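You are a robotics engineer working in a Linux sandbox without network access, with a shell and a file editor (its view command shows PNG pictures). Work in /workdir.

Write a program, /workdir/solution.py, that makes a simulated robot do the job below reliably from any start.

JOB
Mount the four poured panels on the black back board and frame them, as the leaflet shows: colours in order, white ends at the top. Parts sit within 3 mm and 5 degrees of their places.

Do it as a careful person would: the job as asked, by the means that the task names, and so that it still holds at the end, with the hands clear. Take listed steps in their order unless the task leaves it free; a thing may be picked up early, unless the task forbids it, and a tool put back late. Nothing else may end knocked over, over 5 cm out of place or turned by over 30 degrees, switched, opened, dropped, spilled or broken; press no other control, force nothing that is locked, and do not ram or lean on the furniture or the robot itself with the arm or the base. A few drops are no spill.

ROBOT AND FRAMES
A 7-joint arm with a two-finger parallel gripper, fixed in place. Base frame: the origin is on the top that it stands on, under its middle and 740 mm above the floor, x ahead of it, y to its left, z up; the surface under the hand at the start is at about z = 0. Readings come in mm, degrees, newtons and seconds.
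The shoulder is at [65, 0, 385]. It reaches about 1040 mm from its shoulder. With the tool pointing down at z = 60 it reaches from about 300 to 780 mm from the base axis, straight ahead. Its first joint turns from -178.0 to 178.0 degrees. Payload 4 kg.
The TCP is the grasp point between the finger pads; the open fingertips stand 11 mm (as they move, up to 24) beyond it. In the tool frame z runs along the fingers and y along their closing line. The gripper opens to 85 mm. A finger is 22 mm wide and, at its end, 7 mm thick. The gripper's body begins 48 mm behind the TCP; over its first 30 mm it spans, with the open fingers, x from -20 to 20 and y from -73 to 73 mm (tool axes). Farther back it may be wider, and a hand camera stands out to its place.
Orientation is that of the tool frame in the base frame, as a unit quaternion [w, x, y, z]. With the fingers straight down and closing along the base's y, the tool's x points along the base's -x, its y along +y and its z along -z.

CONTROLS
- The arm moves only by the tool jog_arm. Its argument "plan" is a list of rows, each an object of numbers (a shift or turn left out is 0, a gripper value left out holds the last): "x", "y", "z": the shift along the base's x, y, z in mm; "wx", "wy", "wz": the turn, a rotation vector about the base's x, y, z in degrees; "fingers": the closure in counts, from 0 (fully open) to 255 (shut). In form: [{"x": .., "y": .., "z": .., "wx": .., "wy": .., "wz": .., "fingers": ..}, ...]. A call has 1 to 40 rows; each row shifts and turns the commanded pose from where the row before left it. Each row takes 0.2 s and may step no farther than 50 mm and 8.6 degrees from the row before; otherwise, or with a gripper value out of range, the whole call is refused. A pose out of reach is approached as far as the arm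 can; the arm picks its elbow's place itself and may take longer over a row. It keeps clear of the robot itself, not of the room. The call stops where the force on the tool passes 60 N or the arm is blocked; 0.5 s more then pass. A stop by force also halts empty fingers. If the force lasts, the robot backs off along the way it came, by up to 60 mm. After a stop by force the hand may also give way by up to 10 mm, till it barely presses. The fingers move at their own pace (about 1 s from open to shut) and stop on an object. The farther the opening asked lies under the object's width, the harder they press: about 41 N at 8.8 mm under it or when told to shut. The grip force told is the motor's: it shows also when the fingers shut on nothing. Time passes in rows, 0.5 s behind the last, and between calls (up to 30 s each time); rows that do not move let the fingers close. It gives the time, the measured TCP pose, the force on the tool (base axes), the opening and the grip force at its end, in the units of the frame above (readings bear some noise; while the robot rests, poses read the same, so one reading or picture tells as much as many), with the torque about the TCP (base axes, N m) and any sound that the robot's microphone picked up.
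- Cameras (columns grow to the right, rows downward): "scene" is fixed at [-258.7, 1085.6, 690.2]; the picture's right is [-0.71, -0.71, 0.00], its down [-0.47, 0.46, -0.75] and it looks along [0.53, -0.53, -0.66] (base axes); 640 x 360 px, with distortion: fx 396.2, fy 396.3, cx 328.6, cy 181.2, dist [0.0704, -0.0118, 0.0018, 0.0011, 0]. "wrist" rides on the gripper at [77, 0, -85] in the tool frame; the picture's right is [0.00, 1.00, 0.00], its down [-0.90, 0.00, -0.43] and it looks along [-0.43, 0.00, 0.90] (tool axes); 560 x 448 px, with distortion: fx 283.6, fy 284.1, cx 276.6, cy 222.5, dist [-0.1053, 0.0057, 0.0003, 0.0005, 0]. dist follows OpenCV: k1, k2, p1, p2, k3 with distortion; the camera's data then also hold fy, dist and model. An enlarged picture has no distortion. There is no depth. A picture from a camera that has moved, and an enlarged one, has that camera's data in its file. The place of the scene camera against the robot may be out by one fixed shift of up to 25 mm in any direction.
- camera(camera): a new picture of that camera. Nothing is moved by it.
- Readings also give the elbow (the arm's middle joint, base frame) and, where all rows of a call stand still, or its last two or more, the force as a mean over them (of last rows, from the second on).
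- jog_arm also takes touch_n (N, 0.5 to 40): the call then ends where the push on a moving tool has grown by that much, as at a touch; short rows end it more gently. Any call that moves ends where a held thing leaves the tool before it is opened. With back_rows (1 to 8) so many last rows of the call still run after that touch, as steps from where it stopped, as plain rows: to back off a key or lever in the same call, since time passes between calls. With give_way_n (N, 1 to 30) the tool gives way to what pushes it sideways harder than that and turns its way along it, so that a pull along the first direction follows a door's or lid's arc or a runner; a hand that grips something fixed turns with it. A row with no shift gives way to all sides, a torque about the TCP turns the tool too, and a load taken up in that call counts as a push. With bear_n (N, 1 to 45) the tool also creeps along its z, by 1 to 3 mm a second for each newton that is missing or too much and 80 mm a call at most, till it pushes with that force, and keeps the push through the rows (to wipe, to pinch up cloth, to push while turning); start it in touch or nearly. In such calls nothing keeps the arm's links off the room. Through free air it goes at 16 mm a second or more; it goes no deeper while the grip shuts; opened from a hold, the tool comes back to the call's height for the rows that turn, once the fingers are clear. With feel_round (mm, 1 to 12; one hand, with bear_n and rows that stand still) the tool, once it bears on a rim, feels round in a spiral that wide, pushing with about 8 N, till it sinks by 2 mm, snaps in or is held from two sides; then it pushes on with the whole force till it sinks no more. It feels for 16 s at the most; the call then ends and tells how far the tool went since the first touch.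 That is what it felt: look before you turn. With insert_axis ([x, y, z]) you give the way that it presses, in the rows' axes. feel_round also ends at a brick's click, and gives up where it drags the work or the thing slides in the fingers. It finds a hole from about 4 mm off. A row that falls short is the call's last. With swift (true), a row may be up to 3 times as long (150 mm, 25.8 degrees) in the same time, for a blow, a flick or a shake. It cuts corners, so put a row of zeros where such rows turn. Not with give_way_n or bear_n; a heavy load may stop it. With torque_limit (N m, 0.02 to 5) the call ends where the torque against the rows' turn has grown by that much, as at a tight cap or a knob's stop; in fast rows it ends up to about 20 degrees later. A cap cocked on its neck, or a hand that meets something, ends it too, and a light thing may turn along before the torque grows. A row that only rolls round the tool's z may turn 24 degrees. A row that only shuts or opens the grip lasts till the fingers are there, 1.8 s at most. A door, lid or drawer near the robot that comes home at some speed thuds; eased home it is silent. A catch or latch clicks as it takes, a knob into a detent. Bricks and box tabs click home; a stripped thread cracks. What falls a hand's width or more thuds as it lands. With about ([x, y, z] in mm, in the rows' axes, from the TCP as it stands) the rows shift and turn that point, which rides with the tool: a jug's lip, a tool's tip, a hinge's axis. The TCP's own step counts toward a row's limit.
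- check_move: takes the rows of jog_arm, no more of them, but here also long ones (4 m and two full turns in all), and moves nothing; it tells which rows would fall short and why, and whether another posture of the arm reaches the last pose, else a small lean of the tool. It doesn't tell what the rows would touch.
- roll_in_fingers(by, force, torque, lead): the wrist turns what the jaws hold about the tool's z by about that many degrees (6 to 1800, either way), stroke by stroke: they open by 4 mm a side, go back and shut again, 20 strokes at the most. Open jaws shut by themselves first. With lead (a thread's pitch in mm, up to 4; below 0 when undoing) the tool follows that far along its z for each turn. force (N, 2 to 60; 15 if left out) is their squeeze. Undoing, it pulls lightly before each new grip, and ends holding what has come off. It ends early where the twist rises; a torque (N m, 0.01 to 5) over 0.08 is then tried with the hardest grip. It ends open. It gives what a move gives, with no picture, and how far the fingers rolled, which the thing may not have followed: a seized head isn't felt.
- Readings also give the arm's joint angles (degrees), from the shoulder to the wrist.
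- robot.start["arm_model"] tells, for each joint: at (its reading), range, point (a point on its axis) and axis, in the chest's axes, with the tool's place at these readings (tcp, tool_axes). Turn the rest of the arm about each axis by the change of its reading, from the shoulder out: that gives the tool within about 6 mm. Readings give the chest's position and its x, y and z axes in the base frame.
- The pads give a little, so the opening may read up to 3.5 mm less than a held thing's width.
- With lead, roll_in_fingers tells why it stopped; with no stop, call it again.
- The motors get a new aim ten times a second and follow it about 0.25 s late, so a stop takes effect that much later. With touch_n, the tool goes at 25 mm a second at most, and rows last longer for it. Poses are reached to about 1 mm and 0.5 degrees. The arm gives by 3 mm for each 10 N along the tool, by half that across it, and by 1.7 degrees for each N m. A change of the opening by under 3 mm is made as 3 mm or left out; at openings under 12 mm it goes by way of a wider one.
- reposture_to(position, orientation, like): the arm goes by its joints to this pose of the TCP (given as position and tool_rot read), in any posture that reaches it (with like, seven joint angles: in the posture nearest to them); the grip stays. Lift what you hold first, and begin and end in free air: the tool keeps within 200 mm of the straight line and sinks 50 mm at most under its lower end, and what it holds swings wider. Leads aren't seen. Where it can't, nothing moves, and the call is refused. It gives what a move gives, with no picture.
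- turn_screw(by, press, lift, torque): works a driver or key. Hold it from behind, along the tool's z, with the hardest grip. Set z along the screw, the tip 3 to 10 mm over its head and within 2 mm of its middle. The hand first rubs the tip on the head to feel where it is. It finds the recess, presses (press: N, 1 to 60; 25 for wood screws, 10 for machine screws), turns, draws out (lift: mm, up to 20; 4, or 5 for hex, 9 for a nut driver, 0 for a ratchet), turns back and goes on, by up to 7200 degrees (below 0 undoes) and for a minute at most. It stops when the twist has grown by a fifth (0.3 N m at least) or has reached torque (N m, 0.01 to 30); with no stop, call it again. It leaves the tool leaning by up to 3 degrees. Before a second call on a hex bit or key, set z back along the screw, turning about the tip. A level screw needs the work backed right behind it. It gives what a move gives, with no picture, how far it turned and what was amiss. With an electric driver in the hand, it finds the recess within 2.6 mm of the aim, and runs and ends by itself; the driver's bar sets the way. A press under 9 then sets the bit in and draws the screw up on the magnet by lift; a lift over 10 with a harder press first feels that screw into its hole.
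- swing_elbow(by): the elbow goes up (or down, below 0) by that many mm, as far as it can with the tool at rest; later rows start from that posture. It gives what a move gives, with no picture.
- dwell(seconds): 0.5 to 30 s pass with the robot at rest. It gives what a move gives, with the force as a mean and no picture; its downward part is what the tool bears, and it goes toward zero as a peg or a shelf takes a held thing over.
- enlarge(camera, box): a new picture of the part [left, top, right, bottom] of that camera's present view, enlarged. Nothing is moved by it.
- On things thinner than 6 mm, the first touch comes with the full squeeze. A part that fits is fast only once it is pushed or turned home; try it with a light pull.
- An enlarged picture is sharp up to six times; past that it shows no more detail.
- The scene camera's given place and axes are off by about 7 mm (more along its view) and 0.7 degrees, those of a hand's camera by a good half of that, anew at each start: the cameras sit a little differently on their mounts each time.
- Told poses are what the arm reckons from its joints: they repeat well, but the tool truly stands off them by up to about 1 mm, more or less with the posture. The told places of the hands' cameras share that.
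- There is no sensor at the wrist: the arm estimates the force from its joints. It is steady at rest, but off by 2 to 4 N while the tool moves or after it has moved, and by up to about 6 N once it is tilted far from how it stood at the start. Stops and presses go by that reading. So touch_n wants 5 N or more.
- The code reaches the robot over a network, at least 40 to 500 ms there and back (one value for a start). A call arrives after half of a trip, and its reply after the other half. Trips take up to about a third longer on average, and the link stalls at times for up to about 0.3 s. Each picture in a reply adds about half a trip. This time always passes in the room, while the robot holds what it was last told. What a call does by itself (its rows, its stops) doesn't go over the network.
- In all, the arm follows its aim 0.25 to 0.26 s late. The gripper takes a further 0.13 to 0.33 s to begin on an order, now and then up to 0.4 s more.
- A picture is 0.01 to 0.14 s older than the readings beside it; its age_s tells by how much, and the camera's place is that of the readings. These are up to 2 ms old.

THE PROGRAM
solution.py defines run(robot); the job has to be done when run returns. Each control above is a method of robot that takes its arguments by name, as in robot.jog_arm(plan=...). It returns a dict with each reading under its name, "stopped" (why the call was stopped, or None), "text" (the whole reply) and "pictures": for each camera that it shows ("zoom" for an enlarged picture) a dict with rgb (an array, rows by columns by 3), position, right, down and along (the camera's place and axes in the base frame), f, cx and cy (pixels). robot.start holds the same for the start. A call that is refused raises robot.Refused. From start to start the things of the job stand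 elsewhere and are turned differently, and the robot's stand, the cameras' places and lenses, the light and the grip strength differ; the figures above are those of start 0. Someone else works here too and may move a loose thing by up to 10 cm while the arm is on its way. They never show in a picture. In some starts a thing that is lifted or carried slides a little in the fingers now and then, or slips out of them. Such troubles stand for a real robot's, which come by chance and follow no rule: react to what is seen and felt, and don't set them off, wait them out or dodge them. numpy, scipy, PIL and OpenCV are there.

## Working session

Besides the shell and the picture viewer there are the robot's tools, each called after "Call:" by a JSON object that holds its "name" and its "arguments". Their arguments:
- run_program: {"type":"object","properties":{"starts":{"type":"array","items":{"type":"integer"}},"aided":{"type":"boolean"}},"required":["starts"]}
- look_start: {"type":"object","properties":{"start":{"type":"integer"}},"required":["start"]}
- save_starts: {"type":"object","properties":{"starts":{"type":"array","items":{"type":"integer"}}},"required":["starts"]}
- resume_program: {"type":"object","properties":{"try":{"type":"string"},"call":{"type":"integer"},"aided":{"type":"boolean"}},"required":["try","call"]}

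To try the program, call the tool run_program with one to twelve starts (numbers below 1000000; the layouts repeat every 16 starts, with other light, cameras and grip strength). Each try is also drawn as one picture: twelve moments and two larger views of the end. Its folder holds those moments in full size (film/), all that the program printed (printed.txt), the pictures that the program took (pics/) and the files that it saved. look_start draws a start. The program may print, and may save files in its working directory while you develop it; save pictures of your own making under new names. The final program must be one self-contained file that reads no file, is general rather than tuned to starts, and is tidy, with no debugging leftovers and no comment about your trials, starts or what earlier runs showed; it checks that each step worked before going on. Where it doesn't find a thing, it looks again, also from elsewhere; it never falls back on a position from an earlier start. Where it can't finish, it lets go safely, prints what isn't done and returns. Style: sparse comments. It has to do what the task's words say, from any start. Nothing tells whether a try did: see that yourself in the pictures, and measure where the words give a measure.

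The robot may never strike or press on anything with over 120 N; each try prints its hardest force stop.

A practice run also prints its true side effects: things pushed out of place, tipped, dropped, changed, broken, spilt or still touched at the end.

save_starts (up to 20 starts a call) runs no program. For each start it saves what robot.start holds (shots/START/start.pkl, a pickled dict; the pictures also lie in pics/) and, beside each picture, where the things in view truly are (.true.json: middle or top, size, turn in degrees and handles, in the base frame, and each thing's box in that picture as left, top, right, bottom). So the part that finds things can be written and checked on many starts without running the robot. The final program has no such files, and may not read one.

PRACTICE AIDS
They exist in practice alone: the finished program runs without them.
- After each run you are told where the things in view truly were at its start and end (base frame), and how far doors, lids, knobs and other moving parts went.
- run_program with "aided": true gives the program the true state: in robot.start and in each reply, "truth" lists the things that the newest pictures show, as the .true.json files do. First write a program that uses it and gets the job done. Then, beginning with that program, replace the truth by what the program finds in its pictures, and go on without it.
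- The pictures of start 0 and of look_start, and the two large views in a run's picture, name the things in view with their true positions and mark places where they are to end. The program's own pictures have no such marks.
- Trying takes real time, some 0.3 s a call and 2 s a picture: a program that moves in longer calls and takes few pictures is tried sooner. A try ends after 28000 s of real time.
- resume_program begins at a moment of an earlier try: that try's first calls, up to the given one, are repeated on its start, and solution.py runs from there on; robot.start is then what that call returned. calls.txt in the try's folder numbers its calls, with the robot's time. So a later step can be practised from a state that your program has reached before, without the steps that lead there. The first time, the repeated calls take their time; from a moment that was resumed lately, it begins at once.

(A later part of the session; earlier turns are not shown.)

```bash
cd /workdir; cat v.py
```

```text
"""Mount four poured panels on a pegged back board and frame them with four mitred rails.

Lengths are in mm and angles in degrees. Poses are 4 x 4 matrices in the base frame.
"""
import itertools

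import cv2
import numpy as np
from scipy.optimize import least_squares
from scipy.spatial import ConvexHull
from scipy.spatial.transform import Rotation


# ---------------------------------------------------------------- geometry

def pose(x=0., y=0., z=0., yaw=0., pitch=0., roll=0.):
    T = np.eye(4)
    T[:3, :3] = Rotation.from_euler('ZYX', [yaw, pitch, roll], degrees=True).as_matrix()
    T[:3, 3] = x, y, z
    return T


def twist(v):
    T = np.eye(4)
    T[:3, :3] = Rotation.from_rotvec(v[3:], degrees=True).as_matrix()
    T[:3, 3] = v[:3]
    return T


def untwist(T):
    return np.r_[T[:3, 3], Rotation.from_matrix(T[:3, :3]).as_rotvec(degrees=True)]


def inv(T):
    return np.linalg.inv(T)


def apply(T, points):
    return np.asarray(points, float) @ T[:3, :3].T + T[:3, 3]


def shifted(T, d):
    return pose(*d) @ T


def heading(T):
    return np.degrees(np.arctan2(T[1, 0], T[0, 0]))


def slope(T):
    return np.degrees(np.arccos(np.clip(T[2, 2], -1, 1)))


def wrap(angle):
    return (angle + 180) % 360 - 180


def norm(v):
    return np.linalg.norm(v, axis=-1)


def ramp(x, low, high):
    return np.clip((x - low) / (high - low), 0, 1)


def grid(*axes):
    return np.array(list(itertools.product(*axes)), float)


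class Solid:
    """A convex body, with its edges cut into short segments."""

    def __init__(self, corners, step=11.):
        self.corners = np.asarray(corners, float)
        planes = ConvexHull(self.corners).equations
        self.planes = planes[np.unique(planes.round(5) + 0., axis=0, return_index=True)[1]]
        on = abs(self.corners @ self.planes[:, :3].T + self.planes[:, 3]) < 1e-3
        mid, half, faces = [], [], []
        for i, j in itertools.combinations(range(len(on)), 2):
            shared = np.nonzero(on[i] & on[j])[0]
            if len(shared) == 2:
                a, d = self.corners[i], self.corners[j] - self.corners[i]
                count = max(2, round(norm(d) / step))
                margin = min(1.5 / norm(d), .2)
                cuts = np.linspace(margin, 1 - margin, count + 1)
                for t0, t1 in zip(cuts, cuts[1:]):
                    mid.append(a + d * (t0 + t1) / 2)
                    half.append(d * (t1 - t0) / 2)
                    faces.append(shared)
        self.mid, self.half, self.faces = np.array(mid), np.array(half), np.array(faces)
        self.skin = np.vstack([self.corners, self.mid])

    def distance(self, T, points):
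        """Lower bound of the points' distance from the body; below zero inside it."""
        return (apply(inv(T), points) @ self.planes[:, :3].T + self.planes[:, 3]).max(-1)

    def hides(self, T, eye, points, margin=1.):
        back = inv(T)
        eye = apply(back, eye)
        gap = eye @ self.planes[:, :3].T + self.planes[:, 3] - margin
        rate = (apply(back, points) - eye) @ self.planes[:, :3].T
        t = -gap / np.where(abs(rate) < 1e-9, 1e-9, rate)
        enter = np.where(rate < 0, t, 0).max(-1)
        return enter < np.where(rate < 0, 1, t).min(-1).clip(max=1)

    def edges(self, T, eye, outline_only=False):
        """Middles, half lengths and weights of the edge segments that face the eye."""
        ray = apply(inv(T), eye) - self.mid
        facing = np.einsum('nfk,nk->nf', self.planes[self.faces, :3], ray / norm(ray)[:, None])
        outline = (facing.max(1) > 0) & (facing.min(1) <= 0)
        crease = (facing.min(1) > 0) & (not outline_only)
        keep = outline | crease
        weight = np.where(abs(facing).min(1) < .07, .3, 1.) * np.where(facing.max(1) < .12, .3, 1.)
        return self.mid[keep], self.half[keep], weight[keep]


def block(x, y, z):
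    return Solid(grid([-x / 2, x / 2], [-y / 2, y / 2], [-z / 2, z / 2]))


def mitred(length):
    """A rail; its long, outer face is at +y."""
    return Solid([[sx * (length / 2 - cut), y, z] for sx in (-1, 1)
                  for cut, y in ((0, 7.8), (15.6, -7.8)) for z in (-11, 11)])


# ---------------------------------------------------------------- the kit, as the leaflet shows it

BOARD_THICK, PEG_TOP, PEG_RADIUS, TRAY_TOP = 11., 20., 3., 9.
BOARD = Solid(grid([-135, 135], [-95, 95], [0, BOARD_THICK]))
TRAY = Solid(grid([-160, 160], [-120, 120], [0, TRAY_TOP]), step=25.)
PEG = Solid(grid([-PEG_RADIUS, PEG_RADIUS], [-PEG_RADIUS, PEG_RADIUS], [BOARD_THICK, PEG_TOP]))
PEGS = np.vstack([grid([-x, x], [-y, y], [0]) for x, y in ((28, 40), (84, 40), (90, 87), (127, 50))])
PANEL = block(129.5, 41.5, 16)  # its white end is at +x
COLOURS = ('teal', 'purple', 'pink', 'gold')
SOLIDS = {**dict.fromkeys(COLOURS, PANEL), 'long': mitred(268.4), 'short': mitred(188.4)}
HOLE_X = {**dict.fromkeys(COLOURS, 40.), 'long': 90., 'short': 50.}
# The leaflet leans back from its front edge and faces +x.
LEAFLET = Solid([[x, y, z] for x, z in ((0, 0), (-135, 265), (-193, 0)) for y in (-210, 210)], step=30.)


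def size(kind):
    return np.ptp(SOLIDS[kind].corners, axis=0)


# ---------------------------------------------------------------- the hand

def finger_reach(width):
    """How far the fingertips stand beyond the TCP at this opening."""
    return np.sqrt(57 ** 2 - (width / 2 - 5.5) ** 2) - 32.4


def hand_solids(width):
    tip, w = finger_reach(width), width / 2
    sections = ([(11, w, tip), (11, w + 7.5, tip), (11, w, tip - 17), (11, w + 7.5, tip - 17)],
                [(11, w, tip - 17), (11, w + 13, tip - 17), (11, w, tip - 38), (14, w + 22, tip - 38)],
                [(19, w + 1, tip - 41), (14, w + 32, tip - 47), (19, 7, -78), (14, 68, -68), (14, 68, -90)])
    solids = [Solid([[sx * x, side * y, z] for x, y, z in section for sx in (-1, 1)], step=6.)
              for section in sections for side in (-1, 1)]
    return solids + [Solid(grid([-36, 36], [-42, 42], [-70, -150]))]


# ---------------------------------------------------------------- pictures

class View:
    """A picture and its camera. `mount` corrects the told camera pose, `grey` the colour cast."""

    def __init__(self, picture, mount=np.eye(4), grey=(0., 0.), blockers=()):
        axes = np.array([picture['right'], picture['down'], picture['along']], float).T
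        self.told = np.eye(4)
        self.told[:3, :3] = Rotation.from_matrix(axes).as_matrix()
        self.told[:3, 3] = picture['position']
        self.set_mount(mount)
        self.focal = np.array([picture['f'], picture.get('fy', picture['f'])], float)
        self.centre = np.array([picture['cx'], picture['cy']], float)
        self.dist = np.asarray(picture.get('dist', np.zeros(5)), float)
        self.rgb = cv2.GaussianBlur(np.asarray(picture['rgb'], np.float32), (0, 0), .6)
        self.extent = np.array(self.rgb.shape[1::-1])
        self.grey, self.blockers = grey, list(blockers)

    def set_mount(self, mount):
        self.pose = self.told @ mount
        self.eye = self.pose[:3, 3]

    def project(self, points):
        c = (points - self.eye) @ self.pose[:3, :3]
        depth = np.maximum(c[..., 2], 1.)
        x, y = c[..., 0] / depth, c[..., 1] / depth
        k1, k2, p1, p2, k3 = self.dist
        r2 = np.minimum(x * x + y * y, 2.5)
        gain = 1 + r2 * (k1 + r2 * (k2 + r2 * k3))
        return np.stack([x * gain + 2 * p1 * x * y + p2 * (r2 + 2 * x * x),
                         y * gain + 2 * p2 * x * y + p1 * (r2 + 2 * y * y)], -1) * self.focal + self.centre

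    def sees(self, points, bodies=(), border=3):
        u = self.project(points)
        seen = ((u > border) & (u < self.extent - 1 - border)).all(-1)
        for solid, T in [*self.blockers, *bodies]:
            if seen.any():
                seen[seen] = ~solid.hides(T, self.eye, points[seen])
        return seen

    def pixels(self, u):
        flat = u.reshape(len(u), -1, 2).astype(np.float32)
        rgb = cv2.remap(self.rgb, flat, None, cv2.INTER_LINEAR, borderMode=cv2.BORDER_REPLICATE)
        return rgb.reshape(*u.shape[:-1], 3)

    def tones(self, points):
        """Log brightness, log red over green and log green over blue at these points."""
        r, g, b = np.moveaxis(np.log(self.pixels(self.project(points)) + 8), -1, 0)
        return g, r - g - self.grey[0], g - b - self.grey[1]

    def box(self, points, margin=8):
        u = self.project(points)
        low = np.clip(u.min(0) - margin, 0, self.extent - 40)
        high = np.clip(u.max(0) + margin, low + 40, self.extent)
        return [int(v) for v in (*low, *high)]


def likeness(kind, a, b):
    """How much the two colour ratios look like this material, from 0 to 1."""
    if kind == 'teal':
        return ramp(-a, .08, .2) * ramp(-a - abs(b), 0, .05)
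    if kind == 'purple':
        return ramp(-b, .06, .18) * ramp(-.9 * b - a, 0, .04) * ramp(a, -.1, -.04)
    if kind == 'pink':
        return ramp(a, .06, .18) * ramp(a + .9 * b, 0, .04) * ramp(-b - .15 * a, -.04, .01)
    if kind == 'gold':
        return ramp(b - np.maximum(2 * a, .32), 0, .15) * ramp(a, 0, .06)
    if kind == 'white':
        return ramp(np.hypot(a, .6 * (b - .04)), .11, .06)
    if kind == 'tray':
        return ramp(a, .05, .09) * ramp(a, .24, .19) * ramp(b, .11, .17) * ramp(b, .5, .4)
    return ramp(a, .17, .24) * ramp(b - .6 * a, 0, .06) * ramp(2.3 * a - b, 0, .1)


# ---------------------------------------------------------------- rough search on a level plane

def scan(view, centre, radius, z, layers, score, angles, cell=2.5, count=3):
    """Best (score, pose) of a pattern of boxes, slid and turned over the plane at height z."""
    n = int(radius / cell)
    steps = np.arange(-n, n + 1) * cell
    xs, ys = np.meshgrid(steps, steps)
    points = np.dstack([xs + centre[0], ys + centre[1], np.full_like(xs, z)])
    few = points[::3, ::3]
    seen = cv2.resize(view.sees(few).astype(np.float32), xs.shape) > .5
    maps = np.dstack([m * seen for m in layers(*view.tones(points))] + [seen]).astype(np.float32)
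    pad = int(190 / cell)
    found = []
    for angle in angles:
        turn = cv2.getRotationMatrix2D((n, n), float(angle), 1.)
        turn[:, 2] += pad
        sums = cv2.integral(cv2.warpAffine(maps, turn, (2 * (n + pad) + 1,) * 2), sdepth=cv2.CV_32F)

        def mean(layer, x0, x1, y0, y1):
            i0, i1, j0, j1 = (pad + int(np.floor(v / cell + 1)) for v in (x0, x1, y0, y1))
            part = lambda j, i: sums[j:j + 2 * n + 1, i:i + 2 * n + 1, layer]
            return (part(j1, i1) - part(j0, i1) - part(j1, i0) + part(j0, i0)) / ((i1 - i0) * (j1 - j0))

        values = score(mean).astype(np.float32)
        for _ in range(count):
            _, best, _, at = cv2.minMaxLoc(values)
            found.append((best, pose(*centre[:2], z, angle) @ pose(steps[at[0]], steps[at[1]])))
            cv2.circle(values, at, int(25 / cell), -9., -1)
    found.sort(key=lambda f: -f[0])
    distinct = []
    for value, T in found:
        if len(distinct) < count and all(norm(T[:2, 3] - U[:2, 3]) > 28 for _, U in distinct):
            distinct.append((value, T))
    return distinct


def rim(mean, layer, x, y, depth):
    return [mean(layer, x, x + depth, -y, y), mean(layer, -x - depth, -x, -y, y),
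            mean(layer, -x, x, y, y + depth), mean(layer, -x, x, -y - depth, -y)]


def spot_board(view, centre, radius, cell=4.):
    def score(mean):
        inside = np.max([mean(0, x, x + 120, y, y + 80) for x in (-120, 0) for y in (-80, 0)], 0)
        around = np.sort([(light + 1e-3) / (seen + 1e-3) for light, seen in
                          zip(rim(mean, 0, 142, 102, 14), rim(mean, -1, 142, 102, 14))], 0)
        whole = mean(-1, -125, 125, -85, 85) > .97
        return whole * (around[:3].mean(0) - inside - 2 * mean(1, -120, 120, -80, 80))

    layers = lambda light, a, b: [light - 3, ramp(np.hypot(a, b), .2, .4)]
    found = scan(view, centre, radius, BOARD_THICK, layers, score, range(0, 180, 4), cell)
    return [shifted(T, (0, 0, -BOARD_THICK)) for value, T in found if value > .2]


def spot_trays(view, centre, radius, cell=5.):
    def score(mean):
        return mean(0, -155, 155, -115, 115) - np.mean(rim(mean, 0, 165, 125, 20), 0)

    layers = lambda light, a, b: [np.maximum(likeness('tray', a, b), likeness('long', a, b))]
    found = scan(view, centre, radius, TRAY_TOP, layers, score, range(0, 180, 3), cell, count=12)
    trays = []
    for value, T in found:
        if value > .45 and all(norm(T[:2, 3] - U[:2, 3]) > 220 for U in trays):
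            trays.append(shifted(T, (0, 0, -TRAY_TOP)))
    return trays[:2]


def spot_leaflet(view, board):
    """The pose at which a white sheet of the leaflet's size stands out best near the board."""
    def sheet(across, up):
        return np.array([[-135 * u / 297, a, 265 * u / 297] for a in across for u in up])

    wide, high = np.linspace(-190, 190, 9), np.linspace(20, 277, 7)
    inner = np.vstack([sheet(wide, [5, 292]), sheet([-205, 205], high)])
    outer = np.vstack([sheet(wide, [-7, 304]), sheet([-217, 217], high)])
    drawing = sheet(np.linspace(85, 175, 8), np.linspace(35, 65, 3))

    def best(candidates):
        turn = np.exp(1j * np.radians(candidates[:, 2:]))

        def tones(points):
            flat = candidates[:, :1] + 1j * candidates[:, 1:2] + turn * (points[:, 0] + 1j * points[:, 1])
            return view.tones(np.dstack([flat.real, flat.imag, 0 * flat.real + points[:, 2]]))

        light, a, b = tones(inner)
        value = np.clip(light - tones(outer)[0], -.2, .25).mean(1) - .3 * ramp(np.hypot(a, b), .15, .3).mean(1)
        value += .1 * ramp(np.hypot(*tones(drawing)[1:]), .15, .4).mean(1)
        return value.max(), candidates[value.argmax()]

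    steps = np.arange(-440, 441, 10)
    places = grid(steps, steps)
    found = []
    for yaw in range(0, 360, 4):
        behind = -places @ pose(yaw=yaw)[:2, 0]
        near = places[(behind > 60) & (behind < 380) & (abs(places @ pose(yaw=yaw)[:2, 1]) < 260)] + board[:2, 3]
        if (view.eye[:2] - near.mean(0)) @ pose(yaw=yaw)[:2, 0] > 0:
            found.append(best(np.c_[near, np.full(len(near), yaw)]))
    fine = grid(range(-12, 13, 3), range(-12, 13, 3), range(-4, 5))
    value, (x, y, yaw) = max((best(at + fine) for _, at in sorted(found, key=lambda f: -f[0])[:6]), key=lambda f: f[0])
    return value, pose(x, y, 0, yaw)


def spot_parts(view, kind, centre, radius, z=19., cell=2.5, count=3):
    """Level guesses at parts of this kind, as (score, pose)."""
    half = size(kind)[0] / 2

    def panel(mean):
        paint = mean(0, -65, 20, -20, 20)
        beside = mean(0, -65, 20, 27, 37) + mean(0, -65, 20, -37, -27) + mean(0, -80, -70, -20, 20)
        return (paint - .4 * beside) * (.7 + .3 * mean(1, 35, 62, -17, 17))

    def rail(mean):
        thirds = np.linspace(14 - half, half - 14, 4)
        inside = np.array([mean(0, x0, x1, -7, 7) for x0, x1 in zip(thirds, thirds[1:])])
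        beside = mean(0, -half, half, 13, 22) + mean(0, -half, half, -22, -13)
        beyond = mean(0, half + 2, half + 24, -6, 6) + mean(0, -half - 24, -half - 2, -6, 6)
        return .7 * inside.mean(0) + .3 * inside.min(0) - .3 * beside - .35 * beyond

    layers = lambda light, a, b: [likeness(kind, a, b), likeness('white', a, b)]
    if kind in COLOURS:
        found = scan(view, centre, radius, z, layers, panel, range(0, 360, 6), cell, count)
    else:
        found = scan(view, centre, radius, z, layers, rail, np.arange(0, 180, 2.5), cell, count)
    return [f for f in found if f[0] > (.1 if kind in COLOURS else .3)]


# ---------------------------------------------------------------- fitting models to edges

OPPONENT = np.array([[1 / 3, 1 / 3, 1 / 3], [1.6, -1.6, 0], [0, 1., -1.]], np.float32)


def edge_peaks(view, mid, half, reach, peaks=4):
    """The strongest edges across each segment: their offsets in mm and their strengths."""
    along = view.project(mid[:, None] + half[:, None] * np.linspace(-1, 1, 9)[:, None])
    at = along[:, 4]
    tangent = along[:, -1] - along[:, 0]
    normal = tangent[:, ::-1] * [1, -1] / (norm(tangent)[:, None] + 1e-9)
    gradient = np.einsum('nkj,nj->nk', view.project(mid[:, None] + .1 * np.eye(3)) - at[:, None], normal) / .1
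    scale = norm(gradient) + 1e-9
    n = int(np.clip(reach * np.median(scale), 2, 40)) + 3
    across = np.arange(-n, n + 1)[:, None] * normal[:, None, None]
    profile = view.pixels(along[:, :, None] + across).mean(1) @ OPPONENT.T
    change = norm(profile[:, 2:] - profile[:, :-2])
    level = profile[..., 0].mean(1, keepdims=True) + 25
    before, here, after = change[:, :-2], change[:, 1:-1], change[:, 2:]
    strength = np.where((here > before) & (here >= after), here / level, 0)
    offset = np.arange(2 - n, n - 1) + .5 * (after - before) / np.maximum(2 * here - before - after, 1e-6)
    best = np.argsort(-strength, axis=1)[:, :peaks]
    strength = np.take_along_axis(strength, best, 1)
    offset = np.where(strength > 0, np.take_along_axis(offset, best, 1), 0)
    return dict(offset=offset / scale[:, None], strength=strength ** 2 / (strength ** 2 + .07 ** 2),
                direction=gradient / scale[:, None], scale=scale, at=at, normal=normal)


def measure(model, T, views, reach):
    """Edge evidence of all views for a model, which lists its segments for a view and a pose."""
    rows = []
    for index, view in enumerate(views):
        mid, half, weight = model(view, T)
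        if len(mid):
            row = edge_peaks(view, apply(T, mid), half @ T[:3, :3].T, reach)
            rows.append(dict(row, mid=mid, half=half, weight=weight, view=np.full(len(mid), index)))
    return {key: np.concatenate([row[key] for row in rows]) for key in rows[0]} if rows else None


def match(evidence, moved, spread):
    """For each segment the likeliest edge's offset, and the trust in it."""
    sigma = np.maximum(spread, .7 / evidence['scale'])[:, None]
    odds = evidence['strength'] * np.exp(-.5 * ((evidence['offset'] - moved[:, None]) / sigma) ** 2)
    total = odds.sum(1)
    sharp = odds ** 2 + 1e-30
    return (sharp * evidence['offset']).sum(1) / sharp.sum(1), total / (total + .25)


def fit(model, T, views, leeway, spreads=(3., 1.5, .7, .3), prior=None):
    """Move a model onto the edges in the views. `leeway` bounds each of its six freedoms."""
    prior = T if prior is None else prior
    stiffness = np.diag(1 / np.square(leeway, dtype=float))
    evidence = None
    for spread in spreads:
        evidence = measure(model, T, views, 2.5 * spread + .5)
        if evidence is None:
            break
        d = evidence['direction'] @ T[:3, :3]
        J = np.hstack([d, np.radians(np.cross(evidence['mid'], d))])
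        noise = np.maximum(.5 * spread + .1, .5 / evidence['scale'])
        pull, step = untwist(inv(T) @ prior), np.zeros(6)
        for _ in range(5):
            target, trust = match(evidence, J @ step, spread)
            JW = J.T * (trust * evidence['weight'] / noise ** 2)
            step = np.linalg.solve(JW @ J + stiffness, JW @ target + stiffness @ pull)
        T = T @ twist(step)
        evidence['target'], evidence['trust'] = match(evidence, J @ step, spread)
        miss = abs(evidence['offset'] - (J @ step)[:, None]) / np.maximum(.5, 1.2 / evidence['scale'])[:, None]
        evidence['hit'] = (evidence['strength'] * ramp(miss, 1.5, .5)).max(1)
    return T, evidence


def share(evidence, chosen=True):
    """The share of the chosen segments that lie on an edge."""
    if evidence is None:
        return 0.
    weight = evidence['weight'] * chosen
    return float(weight @ evidence['hit'] / (weight.sum() + .5))


def solid_model(solid, others=(), outline_only=False):
    def model(view, T):
        mid, half, weight = solid.edges(T, view.eye, outline_only)
        seen = view.sees(apply(T, mid), others)
        return mid[seen], half[seen], weight[seen]
    return model


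def board_model(mounted=(), pegs=PEGS):
    """The board's outline, the pegs' rims and the parts on it, given as (kind, pose on the board)."""
    turn = np.radians(np.arange(0, 360, 45))
    ring = np.c_[np.cos(turn), np.sin(turn), 0 * turn]
    rims = (pegs[:, None] + ring * PEG_RADIUS + [0, 0, PEG_TOP - 1]).reshape(-1, 3)
    tangents = np.tile(ring[:, [1, 0, 2]] * [-.5, .5, 0], (len(pegs), 1))

    def model(view, T):
        bodies = [(SOLIDS[kind], T @ place) for kind, place in mounted]
        mid, half, weight = BOARD.edges(T, view.eye, outline_only=True)
        groups = [(mid, half, weight, bodies), (rims, tangents, np.full(len(rims), .6), bodies)]
        for i, (kind, place) in enumerate(mounted):
            mid, half, weight = SOLIDS[kind].edges(T @ place, view.eye, outline_only=True)
            groups.append((apply(place, mid), half @ place[:3, :3].T, .2 * weight, bodies[:i] + bodies[i + 1:]))
        seen = np.concatenate([view.sees(apply(T, group[0]), group[3]) for group in groups])
        return [np.concatenate([group[k] for group in groups])[seen] for k in range(3)]
    return model


def on_pegs(evidence):
    return norm(evidence['half']) < 1


def calibrate(views, fits):
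    """The camera's true mount and the board's pose that explain all views of the board."""
    first = fits[0][0]
    mount, T = np.eye(4), pose(*first[:2, 3], 0, heading(first))
    for _ in range(2):
        def residuals(v):
            rows = [v[:6] / [6, 6, 6, 1, 1, 1]]
            for view, (_, e) in zip(views, fits):
                view.set_mount(twist(v[:6]))
                u = view.project(apply(T @ pose(v[6], v[7], 0, v[8]), e['mid']))
                error = ((u - e['at']) * e['normal']).sum(1) / e['scale'] - e['target']
                rows.append(error * np.sqrt(e['trust'] * e['weight']) / .3)
            return np.concatenate(rows)

        solution = least_squares(residuals, np.r_[untwist(mount), 0, 0, 0], loss='soft_l1')
        v = solution.x
        error = .3 * np.median(abs(residuals(v)))
        mount, T = twist(v[:6]), T @ pose(v[6], v[7], 0, v[8])
        fits = [fit(board_model(), T, [view], [1, 1, 1, .3, .3, .3], (.7, .3)) for view in views]
    return mount, T, error


# ---------------------------------------------------------------- parts in pictures

def surface_points(kind, T, view):
    """Points on the faces that the view sees; of a panel's poured face only the painted stretch."""
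    length, width, height = size(kind)
    xs = np.linspace(-.38 * length, .38 * length, 15)
    eye = apply(inv(T), view.eye)
    faces = []
    for axis, extent, other in ((2, height, width), (1, width, height)):
        side = np.sign(eye[axis])
        if abs(eye[axis]) - extent / 2 > .25 * norm(eye):
            painted = xs[xs < 12] if kind in COLOURS and axis == 2 and side > 0 else xs
            across = np.linspace(-.3 * other, .3 * other, 5)
            flat = [side * extent / 2]
            faces.append(grid(painted, across, flat) if axis == 2 else grid(painted, flat, across))
    points = apply(T, np.vstack(faces)) if faces else np.zeros((0, 3))
    return points[view.sees(points)]


def colour_share(kind, T, views, points=None):
    values = []
    for view in views:
        at = surface_points(kind, T, view) if points is None else apply(T, points)
        at = at[view.sees(at)]
        if len(at):
            values.append(likeness(kind, *view.tones(at)[1:]))
    return float(np.concatenate(values).mean()) if values else 0.


def grade(kind, T, views, evidence):
    """From 0 to 1: how well a fitted part agrees with the pictures in its edges, ends and colour."""
    if evidence is None:
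        return 0.
    crosswise = abs(evidence['half'][:, 0]) < .9 * norm(evidence['half'])
    ends = [share(evidence, crosswise & (side * evidence['mid'][:, 0] > 0)) for side in (-1, 1)]
    value = .5 * share(evidence, ~crosswise) + .15 * max(ends) + .35 * min(ends)
    value *= ramp(colour_share(kind, T, views), *((-.05, .2) if kind in COLOURS else (0, .5)))
    if kind in COLOURS and abs(T[2, 2]) > .5:
        up = np.sign(T[2, 2])
        painted = colour_share(kind, T, views, grid([48, 52, 56, 60], [-12, -6, 0, 6, 12], [8 * up]))
        value *= 1 - .7 * (painted if up > 0 else 1 - painted)
    return float(value)


def fit_part(kind, guesses, views, others=(), leeway=(15, 15, 10, 8, 8, 10), enough=.9, keep=3):
    """The best (grade, pose) reached from these guesses."""
    model = solid_model(SOLIDS[kind], others)
    results = []
    for guess in guesses:
        T, evidence = fit(model, guess, views, leeway)
        results.append((grade(kind, T, views, evidence), T))
        if results[-1][0] > enough:
            break
    results.sort(key=lambda result: -result[0])
    for _, guess in results[:keep]:
        T, evidence = fit(model, guess, views, leeway, (1.5, .7, .3))
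        results.append((grade(kind, T, views, evidence), T))
    return max(results, key=lambda result: result[0])


def at_height(T, eye, z):
    """The same guess, moved along the line of sight to another height."""
    ray = T[:3, 3] - eye
    return shifted(T, ray * (z - T[2, 3]) / ray[2])


def upright_guesses(kind, T, eye):
    rest = size(kind)[2] / 2
    return [at_height(T, eye, floor + rest) @ pose(x, yaw=flip) for floor in (TRAY_TOP, 0) for x in (0, 6, -6)
            for flip in ((0,) if kind in COLOURS else (0, 180))]


def tumbled_guesses(kind, T, eye):
    _, width, height = size(kind)
    guesses = []
    for floor, pitch in ((TRAY_TOP, 0), (0, 0), (20, 0), (30, 0), (14, 7), (14, -7), (22, 12), (22, -12)):
        for roll in (0, 90, -90, 180, 18, -18) if kind in COLOURS else (0, 90, -90, 25, -25):
            base = at_height(T, eye, floor + (width if abs(roll) == 90 else height) / 2)
            if kind in COLOURS:
                guesses += [base @ pose(x, pitch=pitch, roll=roll) for x in ((0, -22) if abs(roll) > 45 else (0,))]
            else:
                guesses += [base @ pose(pitch=pitch) @ pose(yaw=flip, roll=roll)
                            for flip in ((0,) if abs(roll) == 90 else (0, 180))]
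    return guesses
```

```bash
cd /workdir; cat lib0.py; echo ------; cat e5.py; echo ------; cat tv1.py; echo -----; cat tv3.py; echo -----; cat tv6.py; echo ----; cat dr.py
```

```text
import numpy as np, cv2, pickle
from scipy.spatial.transform import Rotation as Rot
LOG=open('log.txt','w')
SH=np.array([60.,0,385])
def wrap(a): return (a+180)%360-180
def down(h,tilt=0):
    c,s=np.cos(np.radians(h)),np.sin(np.radians(h))
    R=np.array([[c,s,0],[s,-c,0],[0,0,-1.]])
    return R@Rot.from_euler('y',tilt,degrees=True).as_matrix()
class A:
    def __init__(s,robot):
        s.r=robot; s.upd(robot.start); s.log=[]
    def upd(s,r):
        s.last=r; s.p=np.array(r['position'],float); q=r['tool_rot']; s.R=Rot.from_quat([q[1],q[2],q[3],q[0]]).as_matrix(); return r
    def head(s): return np.degrees(np.arctan2(s.R[1,0],s.R[0,0]))
    def jog(s,rows,tag='',**k):
        for i in range(0,len(rows),40):
            r=s.upd(s.r.jog_arm(plan=rows[i:i+40],**k))
            if r['stopped']: break
        print(tag,r['clock'],r['position'],r['tool_rot'],'F',r['force'],'T',r['ft_torque'],'w',r['width'],r['grasp_force'],'J',[int(x) for x in r['joint angles']],'E',[int(x) for x in r['elbow']],r['stopped'], {k:v for k,v in r.items() if k not in ('stopped','text','clock','position','tool_rot','force','ft_torque','width','grasp_force','joint angles','elbow',"joints allow a turn about the tool's z of",'chest position','chest axes','truth','pictures','mean force')} or '',file=LOG,flush=True)
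        return r
    def go(s,p,R,step=35,tag='go',**k):
        p=np.array(p,float)
        az=lambda p:np.degrees(np.arctan2(p[1],p[0]-60))
        h0=s.head(); h1=np.degrees(np.arctan2(R[1,0],R[0,0]))
        j7=s.last['joint angles'][6]
        rel0=j7+wrap(h0-az(s.p)-j7)
        dh=wrap(h1-az(p))-rel0+wrap(az(p)-az(s.p))
        Rz=lambda a:Rot.from_euler('z',a,degrees=True)
        rest=(Rot.from_matrix(s.R).inv()*Rz(-dh)*Rot.from_matrix(R)).as_rotvec()
        n=int(max(np.linalg.norm(p-s.p)/step,(abs(dh)+np.degrees(np.linalg.norm(rest)))/8))+1
        Rs=[Rz(dh*i/n)*Rot.from_matrix(s.R)*Rot.from_rotvec(rest*i/n) for i in range(n+1)]
        d=(p-s.p)/n; rows=[]
        for i in range(n):
            w=(Rs[i+1]*Rs[i].inv()).as_rotvec(degrees=True)
            rows.append(dict(x=d[0],y=d[1],z=d[2],wx=w[0],wy=w[1],wz=w[2]))
        return s.jog([{a:float(b) for a,b in r.items()} for r in rows],tag,**k)
    def grip(s,c): return s.jog([{'fingers':int(c)}],'grip%d'%c)
    def pic(s,box=None,cam='wrist',tag=''):
        r=s.r.camera(camera=cam) if box is None else s.r.enlarge(camera=cam,box=[int(b) for b in box])
        P=list(r['pictures'].values())[0]; P=dict(P,tcp=s.p.copy(),R=s.R.copy(),tag=tag,cam=cam,width=s.last['width'],truth=r.get('truth'))
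        s.log.append(P); return P
    def save(s): pickle.dump(s.log,open('log.pkl','wb'))
def proj(P,X):
    Rc=np.array([P['right'],P['down'],P['along']]); c=(np.atleast_2d(X)-P['position'])@Rc.T
    u=c[:,:2]/c[:,2:]
    if 'dist' in P:
        k1,k2,p1,p2,k3=P['dist']; r2=(u**2).sum(1,keepdims=True); x,y=u[:,:1],u[:,1:]
        u=u*(1+k1*r2+k2*r2**2)+np.hstack([2*p1*x*y+p2*(r2+2*x*x),p1*(r2+2*y*y)+2*p2*x*y])
    return u*[P['f'],P.get('fy',P['f'])]+[P['cx'],P['cy']]
def box(P,X,m=5):
    u=proj(P,X); h,w=P['rgb'].shape[:2]
    return [max(0,u[:,0].min()-m),max(0,u[:,1].min()-m),min(w,u[:,0].max()+m),min(h,u[:,1].max()+m)]
def thing(r,name): return [t for t in r['truth'] if name in t['name']]
------
def run(robot):
    a=A(robot); T={}
    for r in (robot.start,robot.camera(camera='scene')):
        for t in r['truth']:
            if 'centre' in t: T[(t['name'],tuple(t['centre']))]=t
    azi=lambda p:np.degrees(np.arctan2(p[1],p[0]-60))
    def view(c,dist,h,side=0,tag=''):
        c=np.array(c,float)
        for t in (0,10,20,30,40):
            R=down(h,t); p=c-R@[-.17,0,.985]*dist-R@[77,side,-85]
            if np.linalg.norm(p-R[:,2]*309.5-SH)<695: break
        else:
            return view(c,dist,azi(c),side,tag)
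        a.go(p,R); a.jog([{}]); return a.pic(tag=tag)
    b=[t for t in T.values() if 'black' in t['name']][0]; c=np.array(b['centre'])
    S=a.pic(cam='scene',tag='scene')
    cor=np.array([[sx*135,sy*95,0] for sx in(-1,1) for sy in(-1,1)])@Rot.from_euler('z',b['yaw'],degrees=True).as_matrix().T+c
    a.go([a.p[0],a.p[1],max(a.p[2],300)],a.R)
    r0=np.sign(a.last['joint angles'][6])
    for rel,d in ((100*r0,380),(0,330),(-90*r0,240),(0,220)):
        P=view(c,d,azi(c)+rel,tag='braw'); a.pic(box(P,cor),tag='board')
    P=[t for t in T.values() if 'poured' in t['name']]; Rl=[t for t in T.values() if 'oak' in t['name']]
    for G in (P,Rl):
        m=np.mean([t['centre'] for t in G],0); view(m,400,azi(m),tag='survey')
        a.pic(cam='scene',box=box(S,np.array([t['centre'] for t in G]),40),tag='szoom')
        for t in G:
            h=t['yaw']+(90 if G is P else 0); h=h if abs(wrap(h-azi(t['centre'])))<90 else h+180
            view(t['centre'],230,h,50,tag='side '+t['name']); view(t['centre'],200,h,0,tag='hover '+t['name'])
    for p in a.log: p['truth']=[t for t in p['truth'] if any(k in t['name'] for k in('poured','oak','board','leaflet'))]
    a.save()
------
from v import *
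import pickle,glob,time
np.set_printoptions(precision=2,suppress=True,linewidth=170)
def tool(P):
    T=np.eye(4); T[:3,:3]=P['R']; T[:3,3]=P['tcp']; return T
def mk(P,**k): return View(P,blockers=[(s,tool(P)) for s in hand_solids(P['width'])] if P['cam']=='wrist' else [],**k)
def thing(P,name): return [t for t in P['truth'] if name in t['name']]
if __name__=='__main__':
  out={}
  for f in sorted(glob.glob('runs/008_*/log.pkl')):
    L=pickle.load(open(f,'rb')); b=thing(L[0],'black')[0]; t0=time.time()
    c=spot_board(mk(L[0]),(400,330),520,5.)
    print(f,b['centre'],b['yaw'],[(T[:2,3],round(heading(T))) for T in c],round(time.time()-t0,1))
    V=[mk(P) for P in L if P['tag']=='board']; F=[]
    T=spot_board(V[0],c[0][:2,3],260,3.)[0]
    for v in V:
        U,e=fit(board_model(),T,[v],[20,20,.1,.01,.01,10],(6,4,2))
        U,e=fit(board_model(),U,[v],[10,10,10,2,2,3],(2,1,.5,.3)); F.append((U,e))
    print('   ',[(round(share(e,on_pegs(e)),2),round(share(e,~on_pegs(e)),2)) for U,e in F])
    m,T,err=calibrate(V,F); print('   ',untwist(m),T[:3,3],round(heading(T),2),round(err,3),round(time.time()-t0,1))
    for v in V:
        U,e=fit(board_model(),T,[v],[3,3,.01,.01,.01,3],(1,.5,.3))
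        def only(peg):
            def md(view,T):
                r=board_model()(view,T); k=(norm(r[1])<1)==peg; return [x[k] for x in r]
            return untwist(inv(T)@fit(md,T,[v],[3,3,.01,.01,.01,3],(1,.5,.3))[0])[[0,1,5]]
        print('      ',untwist(inv(T)@U)[[0,1,5]],only(True),only(False))
    l,a,bb=V[1].tones(apply(T,grid(range(-110,111,10),range(-70,71,10),[12])))
    out[f]=(m,T,(np.median(a),np.median(bb)))
  pickle.dump(out,open('cal.pkl','wb'))
-----
from tv1 import *
cal=pickle.load(open('cal.pkl','rb'))
def tp(t):
    return pose(*t['centre'],t['yaw']+(90 if 'pour' in t['name'] else 0))
res={}
for f in sorted(cal):
    L=pickle.load(open(f,'rb')); m,Tb,grey=cal[f]; print(f)
    for i,P in enumerate(L):
        if P['tag'].startswith('hover'):
            t=min(thing(P,P['tag'][6:]),key=lambda t:norm(mk(P).project(np.array(t['centre']))-[280,160])); kind=t['name'].split()[0]
            V=[mk(P,mount=m,grey=grey),mk(L[i-1],mount=m,grey=grey)]; t0=time.time()
            c=spot_parts(V[0],kind,np.array(t['centre'])+[20,-10,0],220)
            c.sort(key=lambda c:norm(c[1][:2,3]-t['centre'][:2])); t1=time.time()
            if not c: print('   none',kind); continue
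            g,T=fit_part(kind,upright_guesses(kind,c[0][1],V[0].eye),V); t2=time.time()
            g1,T1=fit_part(kind,upright_guesses(kind,c[0][1],V[0].eye),V[:1])
            g2=fit_part(kind,[T@pose(yaw=180)]+[T@pose(yaw=y,roll=r) for r in(90,-90) for y in(0,180)],V,enough=1)[0]
            res[f,i]=(kind,T)
            print('  %-6s'%kind,np.array([x[0] for x in c]),untwist(inv(T)@c[0][1])[[0,1]],'g %.2f %.2f wrong %.2f'%(g,g1,g2),untwist(inv(tp(t))@T).round(1),'1v',untwist(inv(T)@T1).round(1),'%.1f %.1f'%(t1-t0,t2-t1))
pickle.dump(res,open('parts.pkl','wb'))
-----
from dr import *
import json
cases=[]
for s in range(16):
    d=pickle.load(open(f'shots/{s}/start.pkl','rb')); tr=[t for c in('scene','wrist') for t in json.load(open(f'shots/{s}/pics/000_{c}.true.json'))['things']]
    cases.append((s,dict(d['pictures']['scene'],cam='scene'),tr))
for f in sorted(glob.glob('runs/008_*/log.pkl')):
    L=pickle.load(open(f,'rb')); cases.append((int(f[14:16]),L[0],[t for P in L for t in P['truth']]))
ims=[]
for s,P,tr in cases:
    v=mk(P); t0=time.time(); b=[t for t in tr if 'black' in t['name']][0]; Tb=pose(*b['centre'][:2],0,b['yaw'])
    c=spot_board(v,(400,330),520,5.)
    U,e=fit(solid_model(BOARD,outline_only=True),c[0],[v],[20,20,.01,.01,.01,10],(8,5,3,2))
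    d=Tb[:3,3]-U[:3,3]; v.set_mount(inv(v.told)@pose(d[0],d[1])@v.told)
    l,a,bb=v.tones(apply(Tb,grid(range(-110,111,10),range(-70,71,10),[11]))); v.grey=(np.median(a),np.median(bb))
    val,Lf=spot_leaflet(v,Tb); t1=time.time()
    lt=[t for t in tr if 'leaflet' in t['name']]
    le=untwist(inv(pose(*lt[0]['centre'][:2],0,lt[0]['yaw']-90)@pose(96.5))@Lf)[[0,1,5]].round() if lt else None
    tt=spot_trays(v,Tb[:2,3],560); te=[]
    for T in tt:
        k=[t for t in tr if t['name'] in('rail board','panel board')]; k=[t for t in k if norm(T[:2,3]-t['centre'][:2])<150]
        te.append((*(T[:2,3]-k[0]['centre'][:2]).round(),round((heading(T)-k[0]['yaw'])%180-90)) if k else '?')
    print(s,d[:2].round(),round(share(e),2),'leaf',round(val,2),le,'trays',np.array([x if x!='?' else (np.nan,)*3 for x in te]).ravel(),'%.1f %.1f'%(t1-t0,time.time()-t1))
    if s in(3,7,11,13): ims.append(draw(v,LEAFLET,Lf,2,crop=20))
side(ims)
----
from tv1 import *
def draw(view,solid,T,s=3,ev=None,crop=None):
    im=cv2.resize(np.clip(view.rgb,0,255).astype(np.uint8),None,fx=s,fy=s,interpolation=cv2.INTER_CUBIC)
    mid,half,w=solid_model(solid)(view,T)
    for m,h in zip(mid,half):
        a,b=((view.project(apply(T,[m-h*.3,m+h*.3]))+.5)*s-.5)*16
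        cv2.line(im,tuple(a.astype(int)),tuple(b.astype(int)),(0,255,0),1,cv2.LINE_AA,4)
    if crop:
        u=view.project(apply(T,solid.corners))*s; lo=np.maximum(u.min(0)-crop,0).astype(int); hi=(u.max(0)+crop).astype(int); im=im[lo[1]:hi[1],lo[0]:hi[0]]
    return im
def side(ims,name='t1.png'):
    h=max(len(i) for i in ims); cv2.imwrite(name,np.hstack([np.pad(i,((0,h-len(i)),(0,4),(0,0))) for i in ims])[...,::-1])
```

View /workdir/start0/pics/000_scene.png

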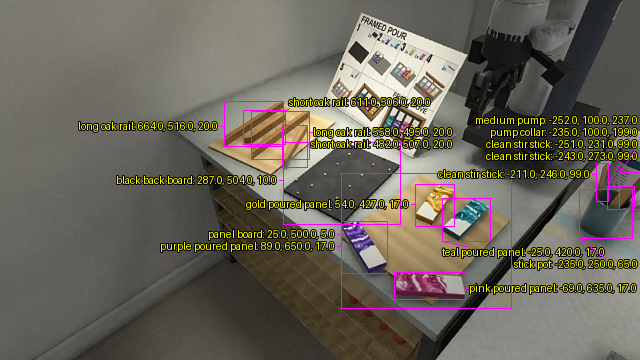

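```bash
cd /workdir; cat > tab2.py <<'E'
import json,numpy as np,pickle
for s in range(16):
    tr={}
    for c in('scene','wrist'):
        for t in json.load(open(f'shots/{s}/pics/000_{c}.true.json'))['things']:
            if 'centre' in t: tr[(t['name'],tuple(t['centre']))]=t
    d=pickle.load(open(f'shots/{s}/start.pkl','rb'))
    o=[]
    for (n,c),t in sorted(tr.items()):
        if any(k in n for k in('poured','oak','black','leaflet')):
            r=np.hypot(c[0]-60,c[1]); az=np.degrees(np.arctan2(c[1],c[0]-60))
            h=t['yaw']+(90 if 'poured' in n else 0)
            o.append('%s r%d a%d rel%d'%(n.split()[0][:4],r,az,(h-az+180)%360-180))
    print(s,[int(x) for x in d['position']],'; '.join(o))
E
python3 tab2.py; python3 -c "
import json
for t in json.load(open('/workdir/shots/0/pics/000_scene.true.json'))['things']: print(t)"; ls runs
```

```text
0 [-19, 459, 314] blac r552 a65 rel-147; gold r427 a90 rel9; long r702 a44 rel-123; long r794 a40 rel-119; pink r647 a101 rel119; purp r650 a87 rel71; shor r659 a50 rel-111; shor r748 a42 rel58; teal r428 a101 rel-11
1 [0, 460, 307] blac r581 a65 rel112; gold r398 a87 rel17; long r692 a44 rel44; long r807 a39 rel-129; pink r590 a102 rel-20; purp r672 a87 rel-83; shor r689 a50 rel37; shor r755 a41 rel45; teal r457 a104 rel83
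2 [520, 157, 314] blac r452 a15 rel118; gold r362 a46 rel102; long r625 a-4 rel-130; long r746 a-6 rel-129; pict r341 a-30 rel169; pink r545 a61 rel-3; purp r531 a42 rel-16; shor r586 a0 rel-134; shor r668 a-7 rel52; teal r394 a71 rel-176
3 [467, 317, 302] blac r491 a45 rel120; gold r631 a65 rel114; long r334 a14 rel163; long r338 a-2 rel179; pict r372 a84 rel5; pink r846 a57 rel64; purp r712 a53 rel126; shor r322 a5 rel-7; shor r366 a26 rel132; teal r723 a68 rel-68
4 [300, 306, 328] blac r524 a32 rel-127; gold r613 a55 rel-84; long r446 a-9 rel-170; long r441 a4 rel175; pict r354 a67 rel29; pink r778 a51 rel99; purp r726 a44 rel131; shor r440 a-2 rel2; shor r451 a12 rel-16; teal r751 a61 rel19
5 [361, 405, 252] blac r465 a27 rel-29; gold r535 a49 rel8; long r457 a-15 rel-164; long r440 a-2 rel-177; pict r339 a66 rel26; pink r775 a50 rel109; purp r751 a38 rel-109; shor r445 a-9 rel9; shor r443 a7 rel1; teal r666 a58 rel-53
6 [472, 88, 274] blac r476 a25 rel-173; gold r392 a53 rel177; long r612 a3 rel-135; long r745 a-2 rel-148; pict r326 a-20 rel166; pink r603 a65 rel2; purp r570 a47 rel9; shor r575 a7 rel-139; shor r651 a0 rel48; teal r405 a74 rel1
7 [191, 507, 282] blac r532 a61 rel118; gold r420 a87 rel-177; long r706 a44 rel-135; long r785 a38 rel-129; pict r425 a29 rel147; pink r587 a104 rel-36; purp r571 a86 rel-113; shor r669 a47 rel-138; shor r773 a43 rel-145; teal r429 a108 rel-21
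8 [261, 501, 248] blac r512 a60 rel124; gold r420 a91 rel3; long r712 a44 rel-134; long r793 a39 rel-129; pict r397 a30 rel144; pink r572 a100 rel97; purp r638 a85 rel70; shor r658 a48 rel-138; shor r752 a41 rel48; teal r427 a101 rel-9
9 [326, 376, 249] blac r511 a61 rel121; gold r420 a87 rel-177; long r704 a44 rel-133; long r786 a38 rel-127; pict r372 a28 rel143; pink r629 a100 rel78; purp r642 a83 rel109; shor r625 a46 rel-146; shor r744 a41 rel49; teal r427 a98 rel6
10 [537, -75, 289] blac r530 a33 rel125; gold r636 a55 rel124; long r421 a5 rel175; long r488 a-8 rel-158; pink r840 a51 rel163; purp r762 a41 rel51; shor r429 a12 rel168; shor r433 a-1 rel2; teal r721 a60 rel-60
11 [165, 429, 336] blac r483 a37 rel55; gold r588 a57 rel-65; long r396 a-11 rel-170; long r426 a4 rel-175; pict r420 a79 rel17; pink r831 a55 rel-53; purp r734 a44 rel-136; shor r390 a-3 rel1; shor r402 a12 rel165; teal r707 a64 rel110
12 [324, 436, 256] blac r460 a47 rel42; gold r629 a65 rel-136; long r356 a15 rel164; long r364 a-3 rel8; pict r379 a85 rel6; pink r837 a59 rel139; purp r755 a50 rel46; shor r346 a6 rel-6; shor r407 a19 rel-19; teal r715 a70 rel-65
13 [165, 428, 330] blac r532 a62 rel-145; gold r422 a84 rel-170; long r713 a45 rel-136; long r795 a39 rel60; pict r408 a24 rel162; pink r618 a95 rel-159; purp r629 a84 rel175; shor r677 a49 rel-140; shor r751 a42 rel46; teal r415 a105 rel-18
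14 [538, 76, 287] blac r485 a19 rel-178; gold r301 a47 rel177; long r625 a-4 rel-130; long r711 a-10 rel-124; pict r342 a-22 rel156; pink r548 a60 rel161; purp r494 a43 rel7; shor r619 a5 rel52; shor r652 a-10 rel58; teal r340 a67 rel-25
15 [495, 306, 262] blac r434 a39 rel139; gold r533 a63 rel-64; long r348 a-12 rel-167; long r341 a5 rel174; pict r381 a83 rel6; pink r769 a57 rel115; purp r714 a47 rel38; shor r322 a20 rel-1; shor r340 a-3 rel3; teal r651 a67 rel-61
{'name': 'black back board', 'centre': [287.0, 504.0, 10.0], 'size': [270.0, 190.0, 20.0], 'yaw': -82.0, 'tilt': 0, 'foot_top_z': [0.0, 20.0], 'box': [283, 142, 400, 224]}
{'name': 'long oak rail', 'centre': [664.0, 516.0, 20.0], 'size': [268.0, 16.0, 22.0], 'yaw': -79.0, 'tilt': 0, 'foot_top_z': [9.0, 31.0], 'box': [224, 101, 283, 146]}
{'name': 'long oak rail', 'centre': [558.0, 495.0, 20.0], 'size': [268.0, 16.0, 22.0], 'yaw': -79.0, 'tilt': 0, 'foot_top_z': [9.0, 31.0], 'box': [251, 111, 309, 159]}
{'name': 'short oak rail', 'centre': [611.0, 506.0, 20.0], 'size': [188.0, 16.0, 22.0], 'yaw': 101.0, 'tilt': 0, 'foot_top_z': [9.0, 31.0], 'box': [243, 110, 285, 144]}
{'name': 'short oak rail', 'centre': [482.0, 507.0, 20.0], 'size': [188.0, 16.0, 22.0], 'yaw': -61.0, 'tilt': 0, 'foot_top_z': [9.0, 31.0], 'box': [282, 125, 307, 167]}
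{'name': 'teal poured panel', 'centre': [-25.0, 420.0, 17.0], 'size': [42.0, 130.0, 16.0], 'yaw': 0.0, 'tilt': 0, 'foot_top_z': [9.0, 25.0], 'box': [442, 198, 490, 241]}
{'name': 'purple poured panel', 'centre': [89.0, 650.0, 17.0], 'size': [42.0, 130.0, 16.0], 'yaw': 69.0, 'tilt': 0, 'foot_top_z': [9.0, 25.0], 'box': [341, 221, 387, 273]}
{'name': 'pink poured panel', 'centre': [-69.0, 635.0, 17.0], 'size': [42.0, 130.0, 16.0], 'yaw': 131.0, 'tilt': 0, 'foot_top_z': [9.0, 25.0], 'box': [394, 272, 465, 299]}
{'name': 'gold poured panel', 'centre': [54.0, 427.0, 17.0], 'size': [42.0, 130.0, 16.0], 'yaw': 10.0, 'tilt': 0, 'foot_top_z': [9.0, 25.0], 'box': [415, 184, 454, 226]}
{'name': 'panel board', 'centre': [25.0, 500.0, 5.0], 'size': [240.0, 320.0, 9.0], 'yaw': 180.0, 'tilt': 0, 'foot_top_z': [0.0, 9.0], 'box': [341, 173, 511, 308]}
{'name': 'clean stir stick', 'centre': [-211.0, 246.0, 99.0], 'size': [18.0, 2.0, 150.0], 'yaw': 80.0, 'tilt': 13, 'foot_top_z': [26.0, 173.0], 'box': [596, 163, 608, 201]}
{'name': 'clean stir stick', 'centre': [-243.0, 273.0, 99.0], 'size': [18.0, 2.0, 150.0], 'yaw': -159.0, 'tilt': 13, 'foot_top_z': [26.0, 173.0], 'box': [607, 186, 634, 209]}
{'name': 'clean stir stick', 'centre': [-251.0, 231.0, 99.0], 'size': [18.0, 2.0, 150.0], 'yaw': -42.0, 'tilt': 13, 'foot_top_z': [26.0, 173.0], 'box': [619, 172, 652, 209]}
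{'name': 'stick pot', 'centre': [-235.0, 250.0, 65.0], 'size': [64.0, 64.0, 85.0], 'yaw': -90.0, 'tilt': 0, 'foot_top_z': [22.0, 107.0], 'box': [579, 189, 632, 238]}
{'name': 'pump collar', 'centre': [-235.0, 100.0, 199.0], 'size': [38.0, 38.0, 15.0], 'yaw': -90.0, 'tilt': 0, 'foot_top_z': [191.0, 206.0], 'box': [646, 125, 663, 141]}
{'name': 'medium pump', 'centre': [-252.0, 100.0, 237.0], 'handles': [[-235.0, 100.0, 248.0]], 'moves': 'slides', 'axis': [0.0, 0.0, -1.0], 'now': -0.0, 'shut_open': [0.0, 18.0], 'box': [658, 111, 663, 131]}
002_start1
003_start3
004_start4
005_start4
006_start3
007_start4
008_start16
008_start17
008_start18
008_start19
008_start20
008_start22
008_start26
008_start27
```

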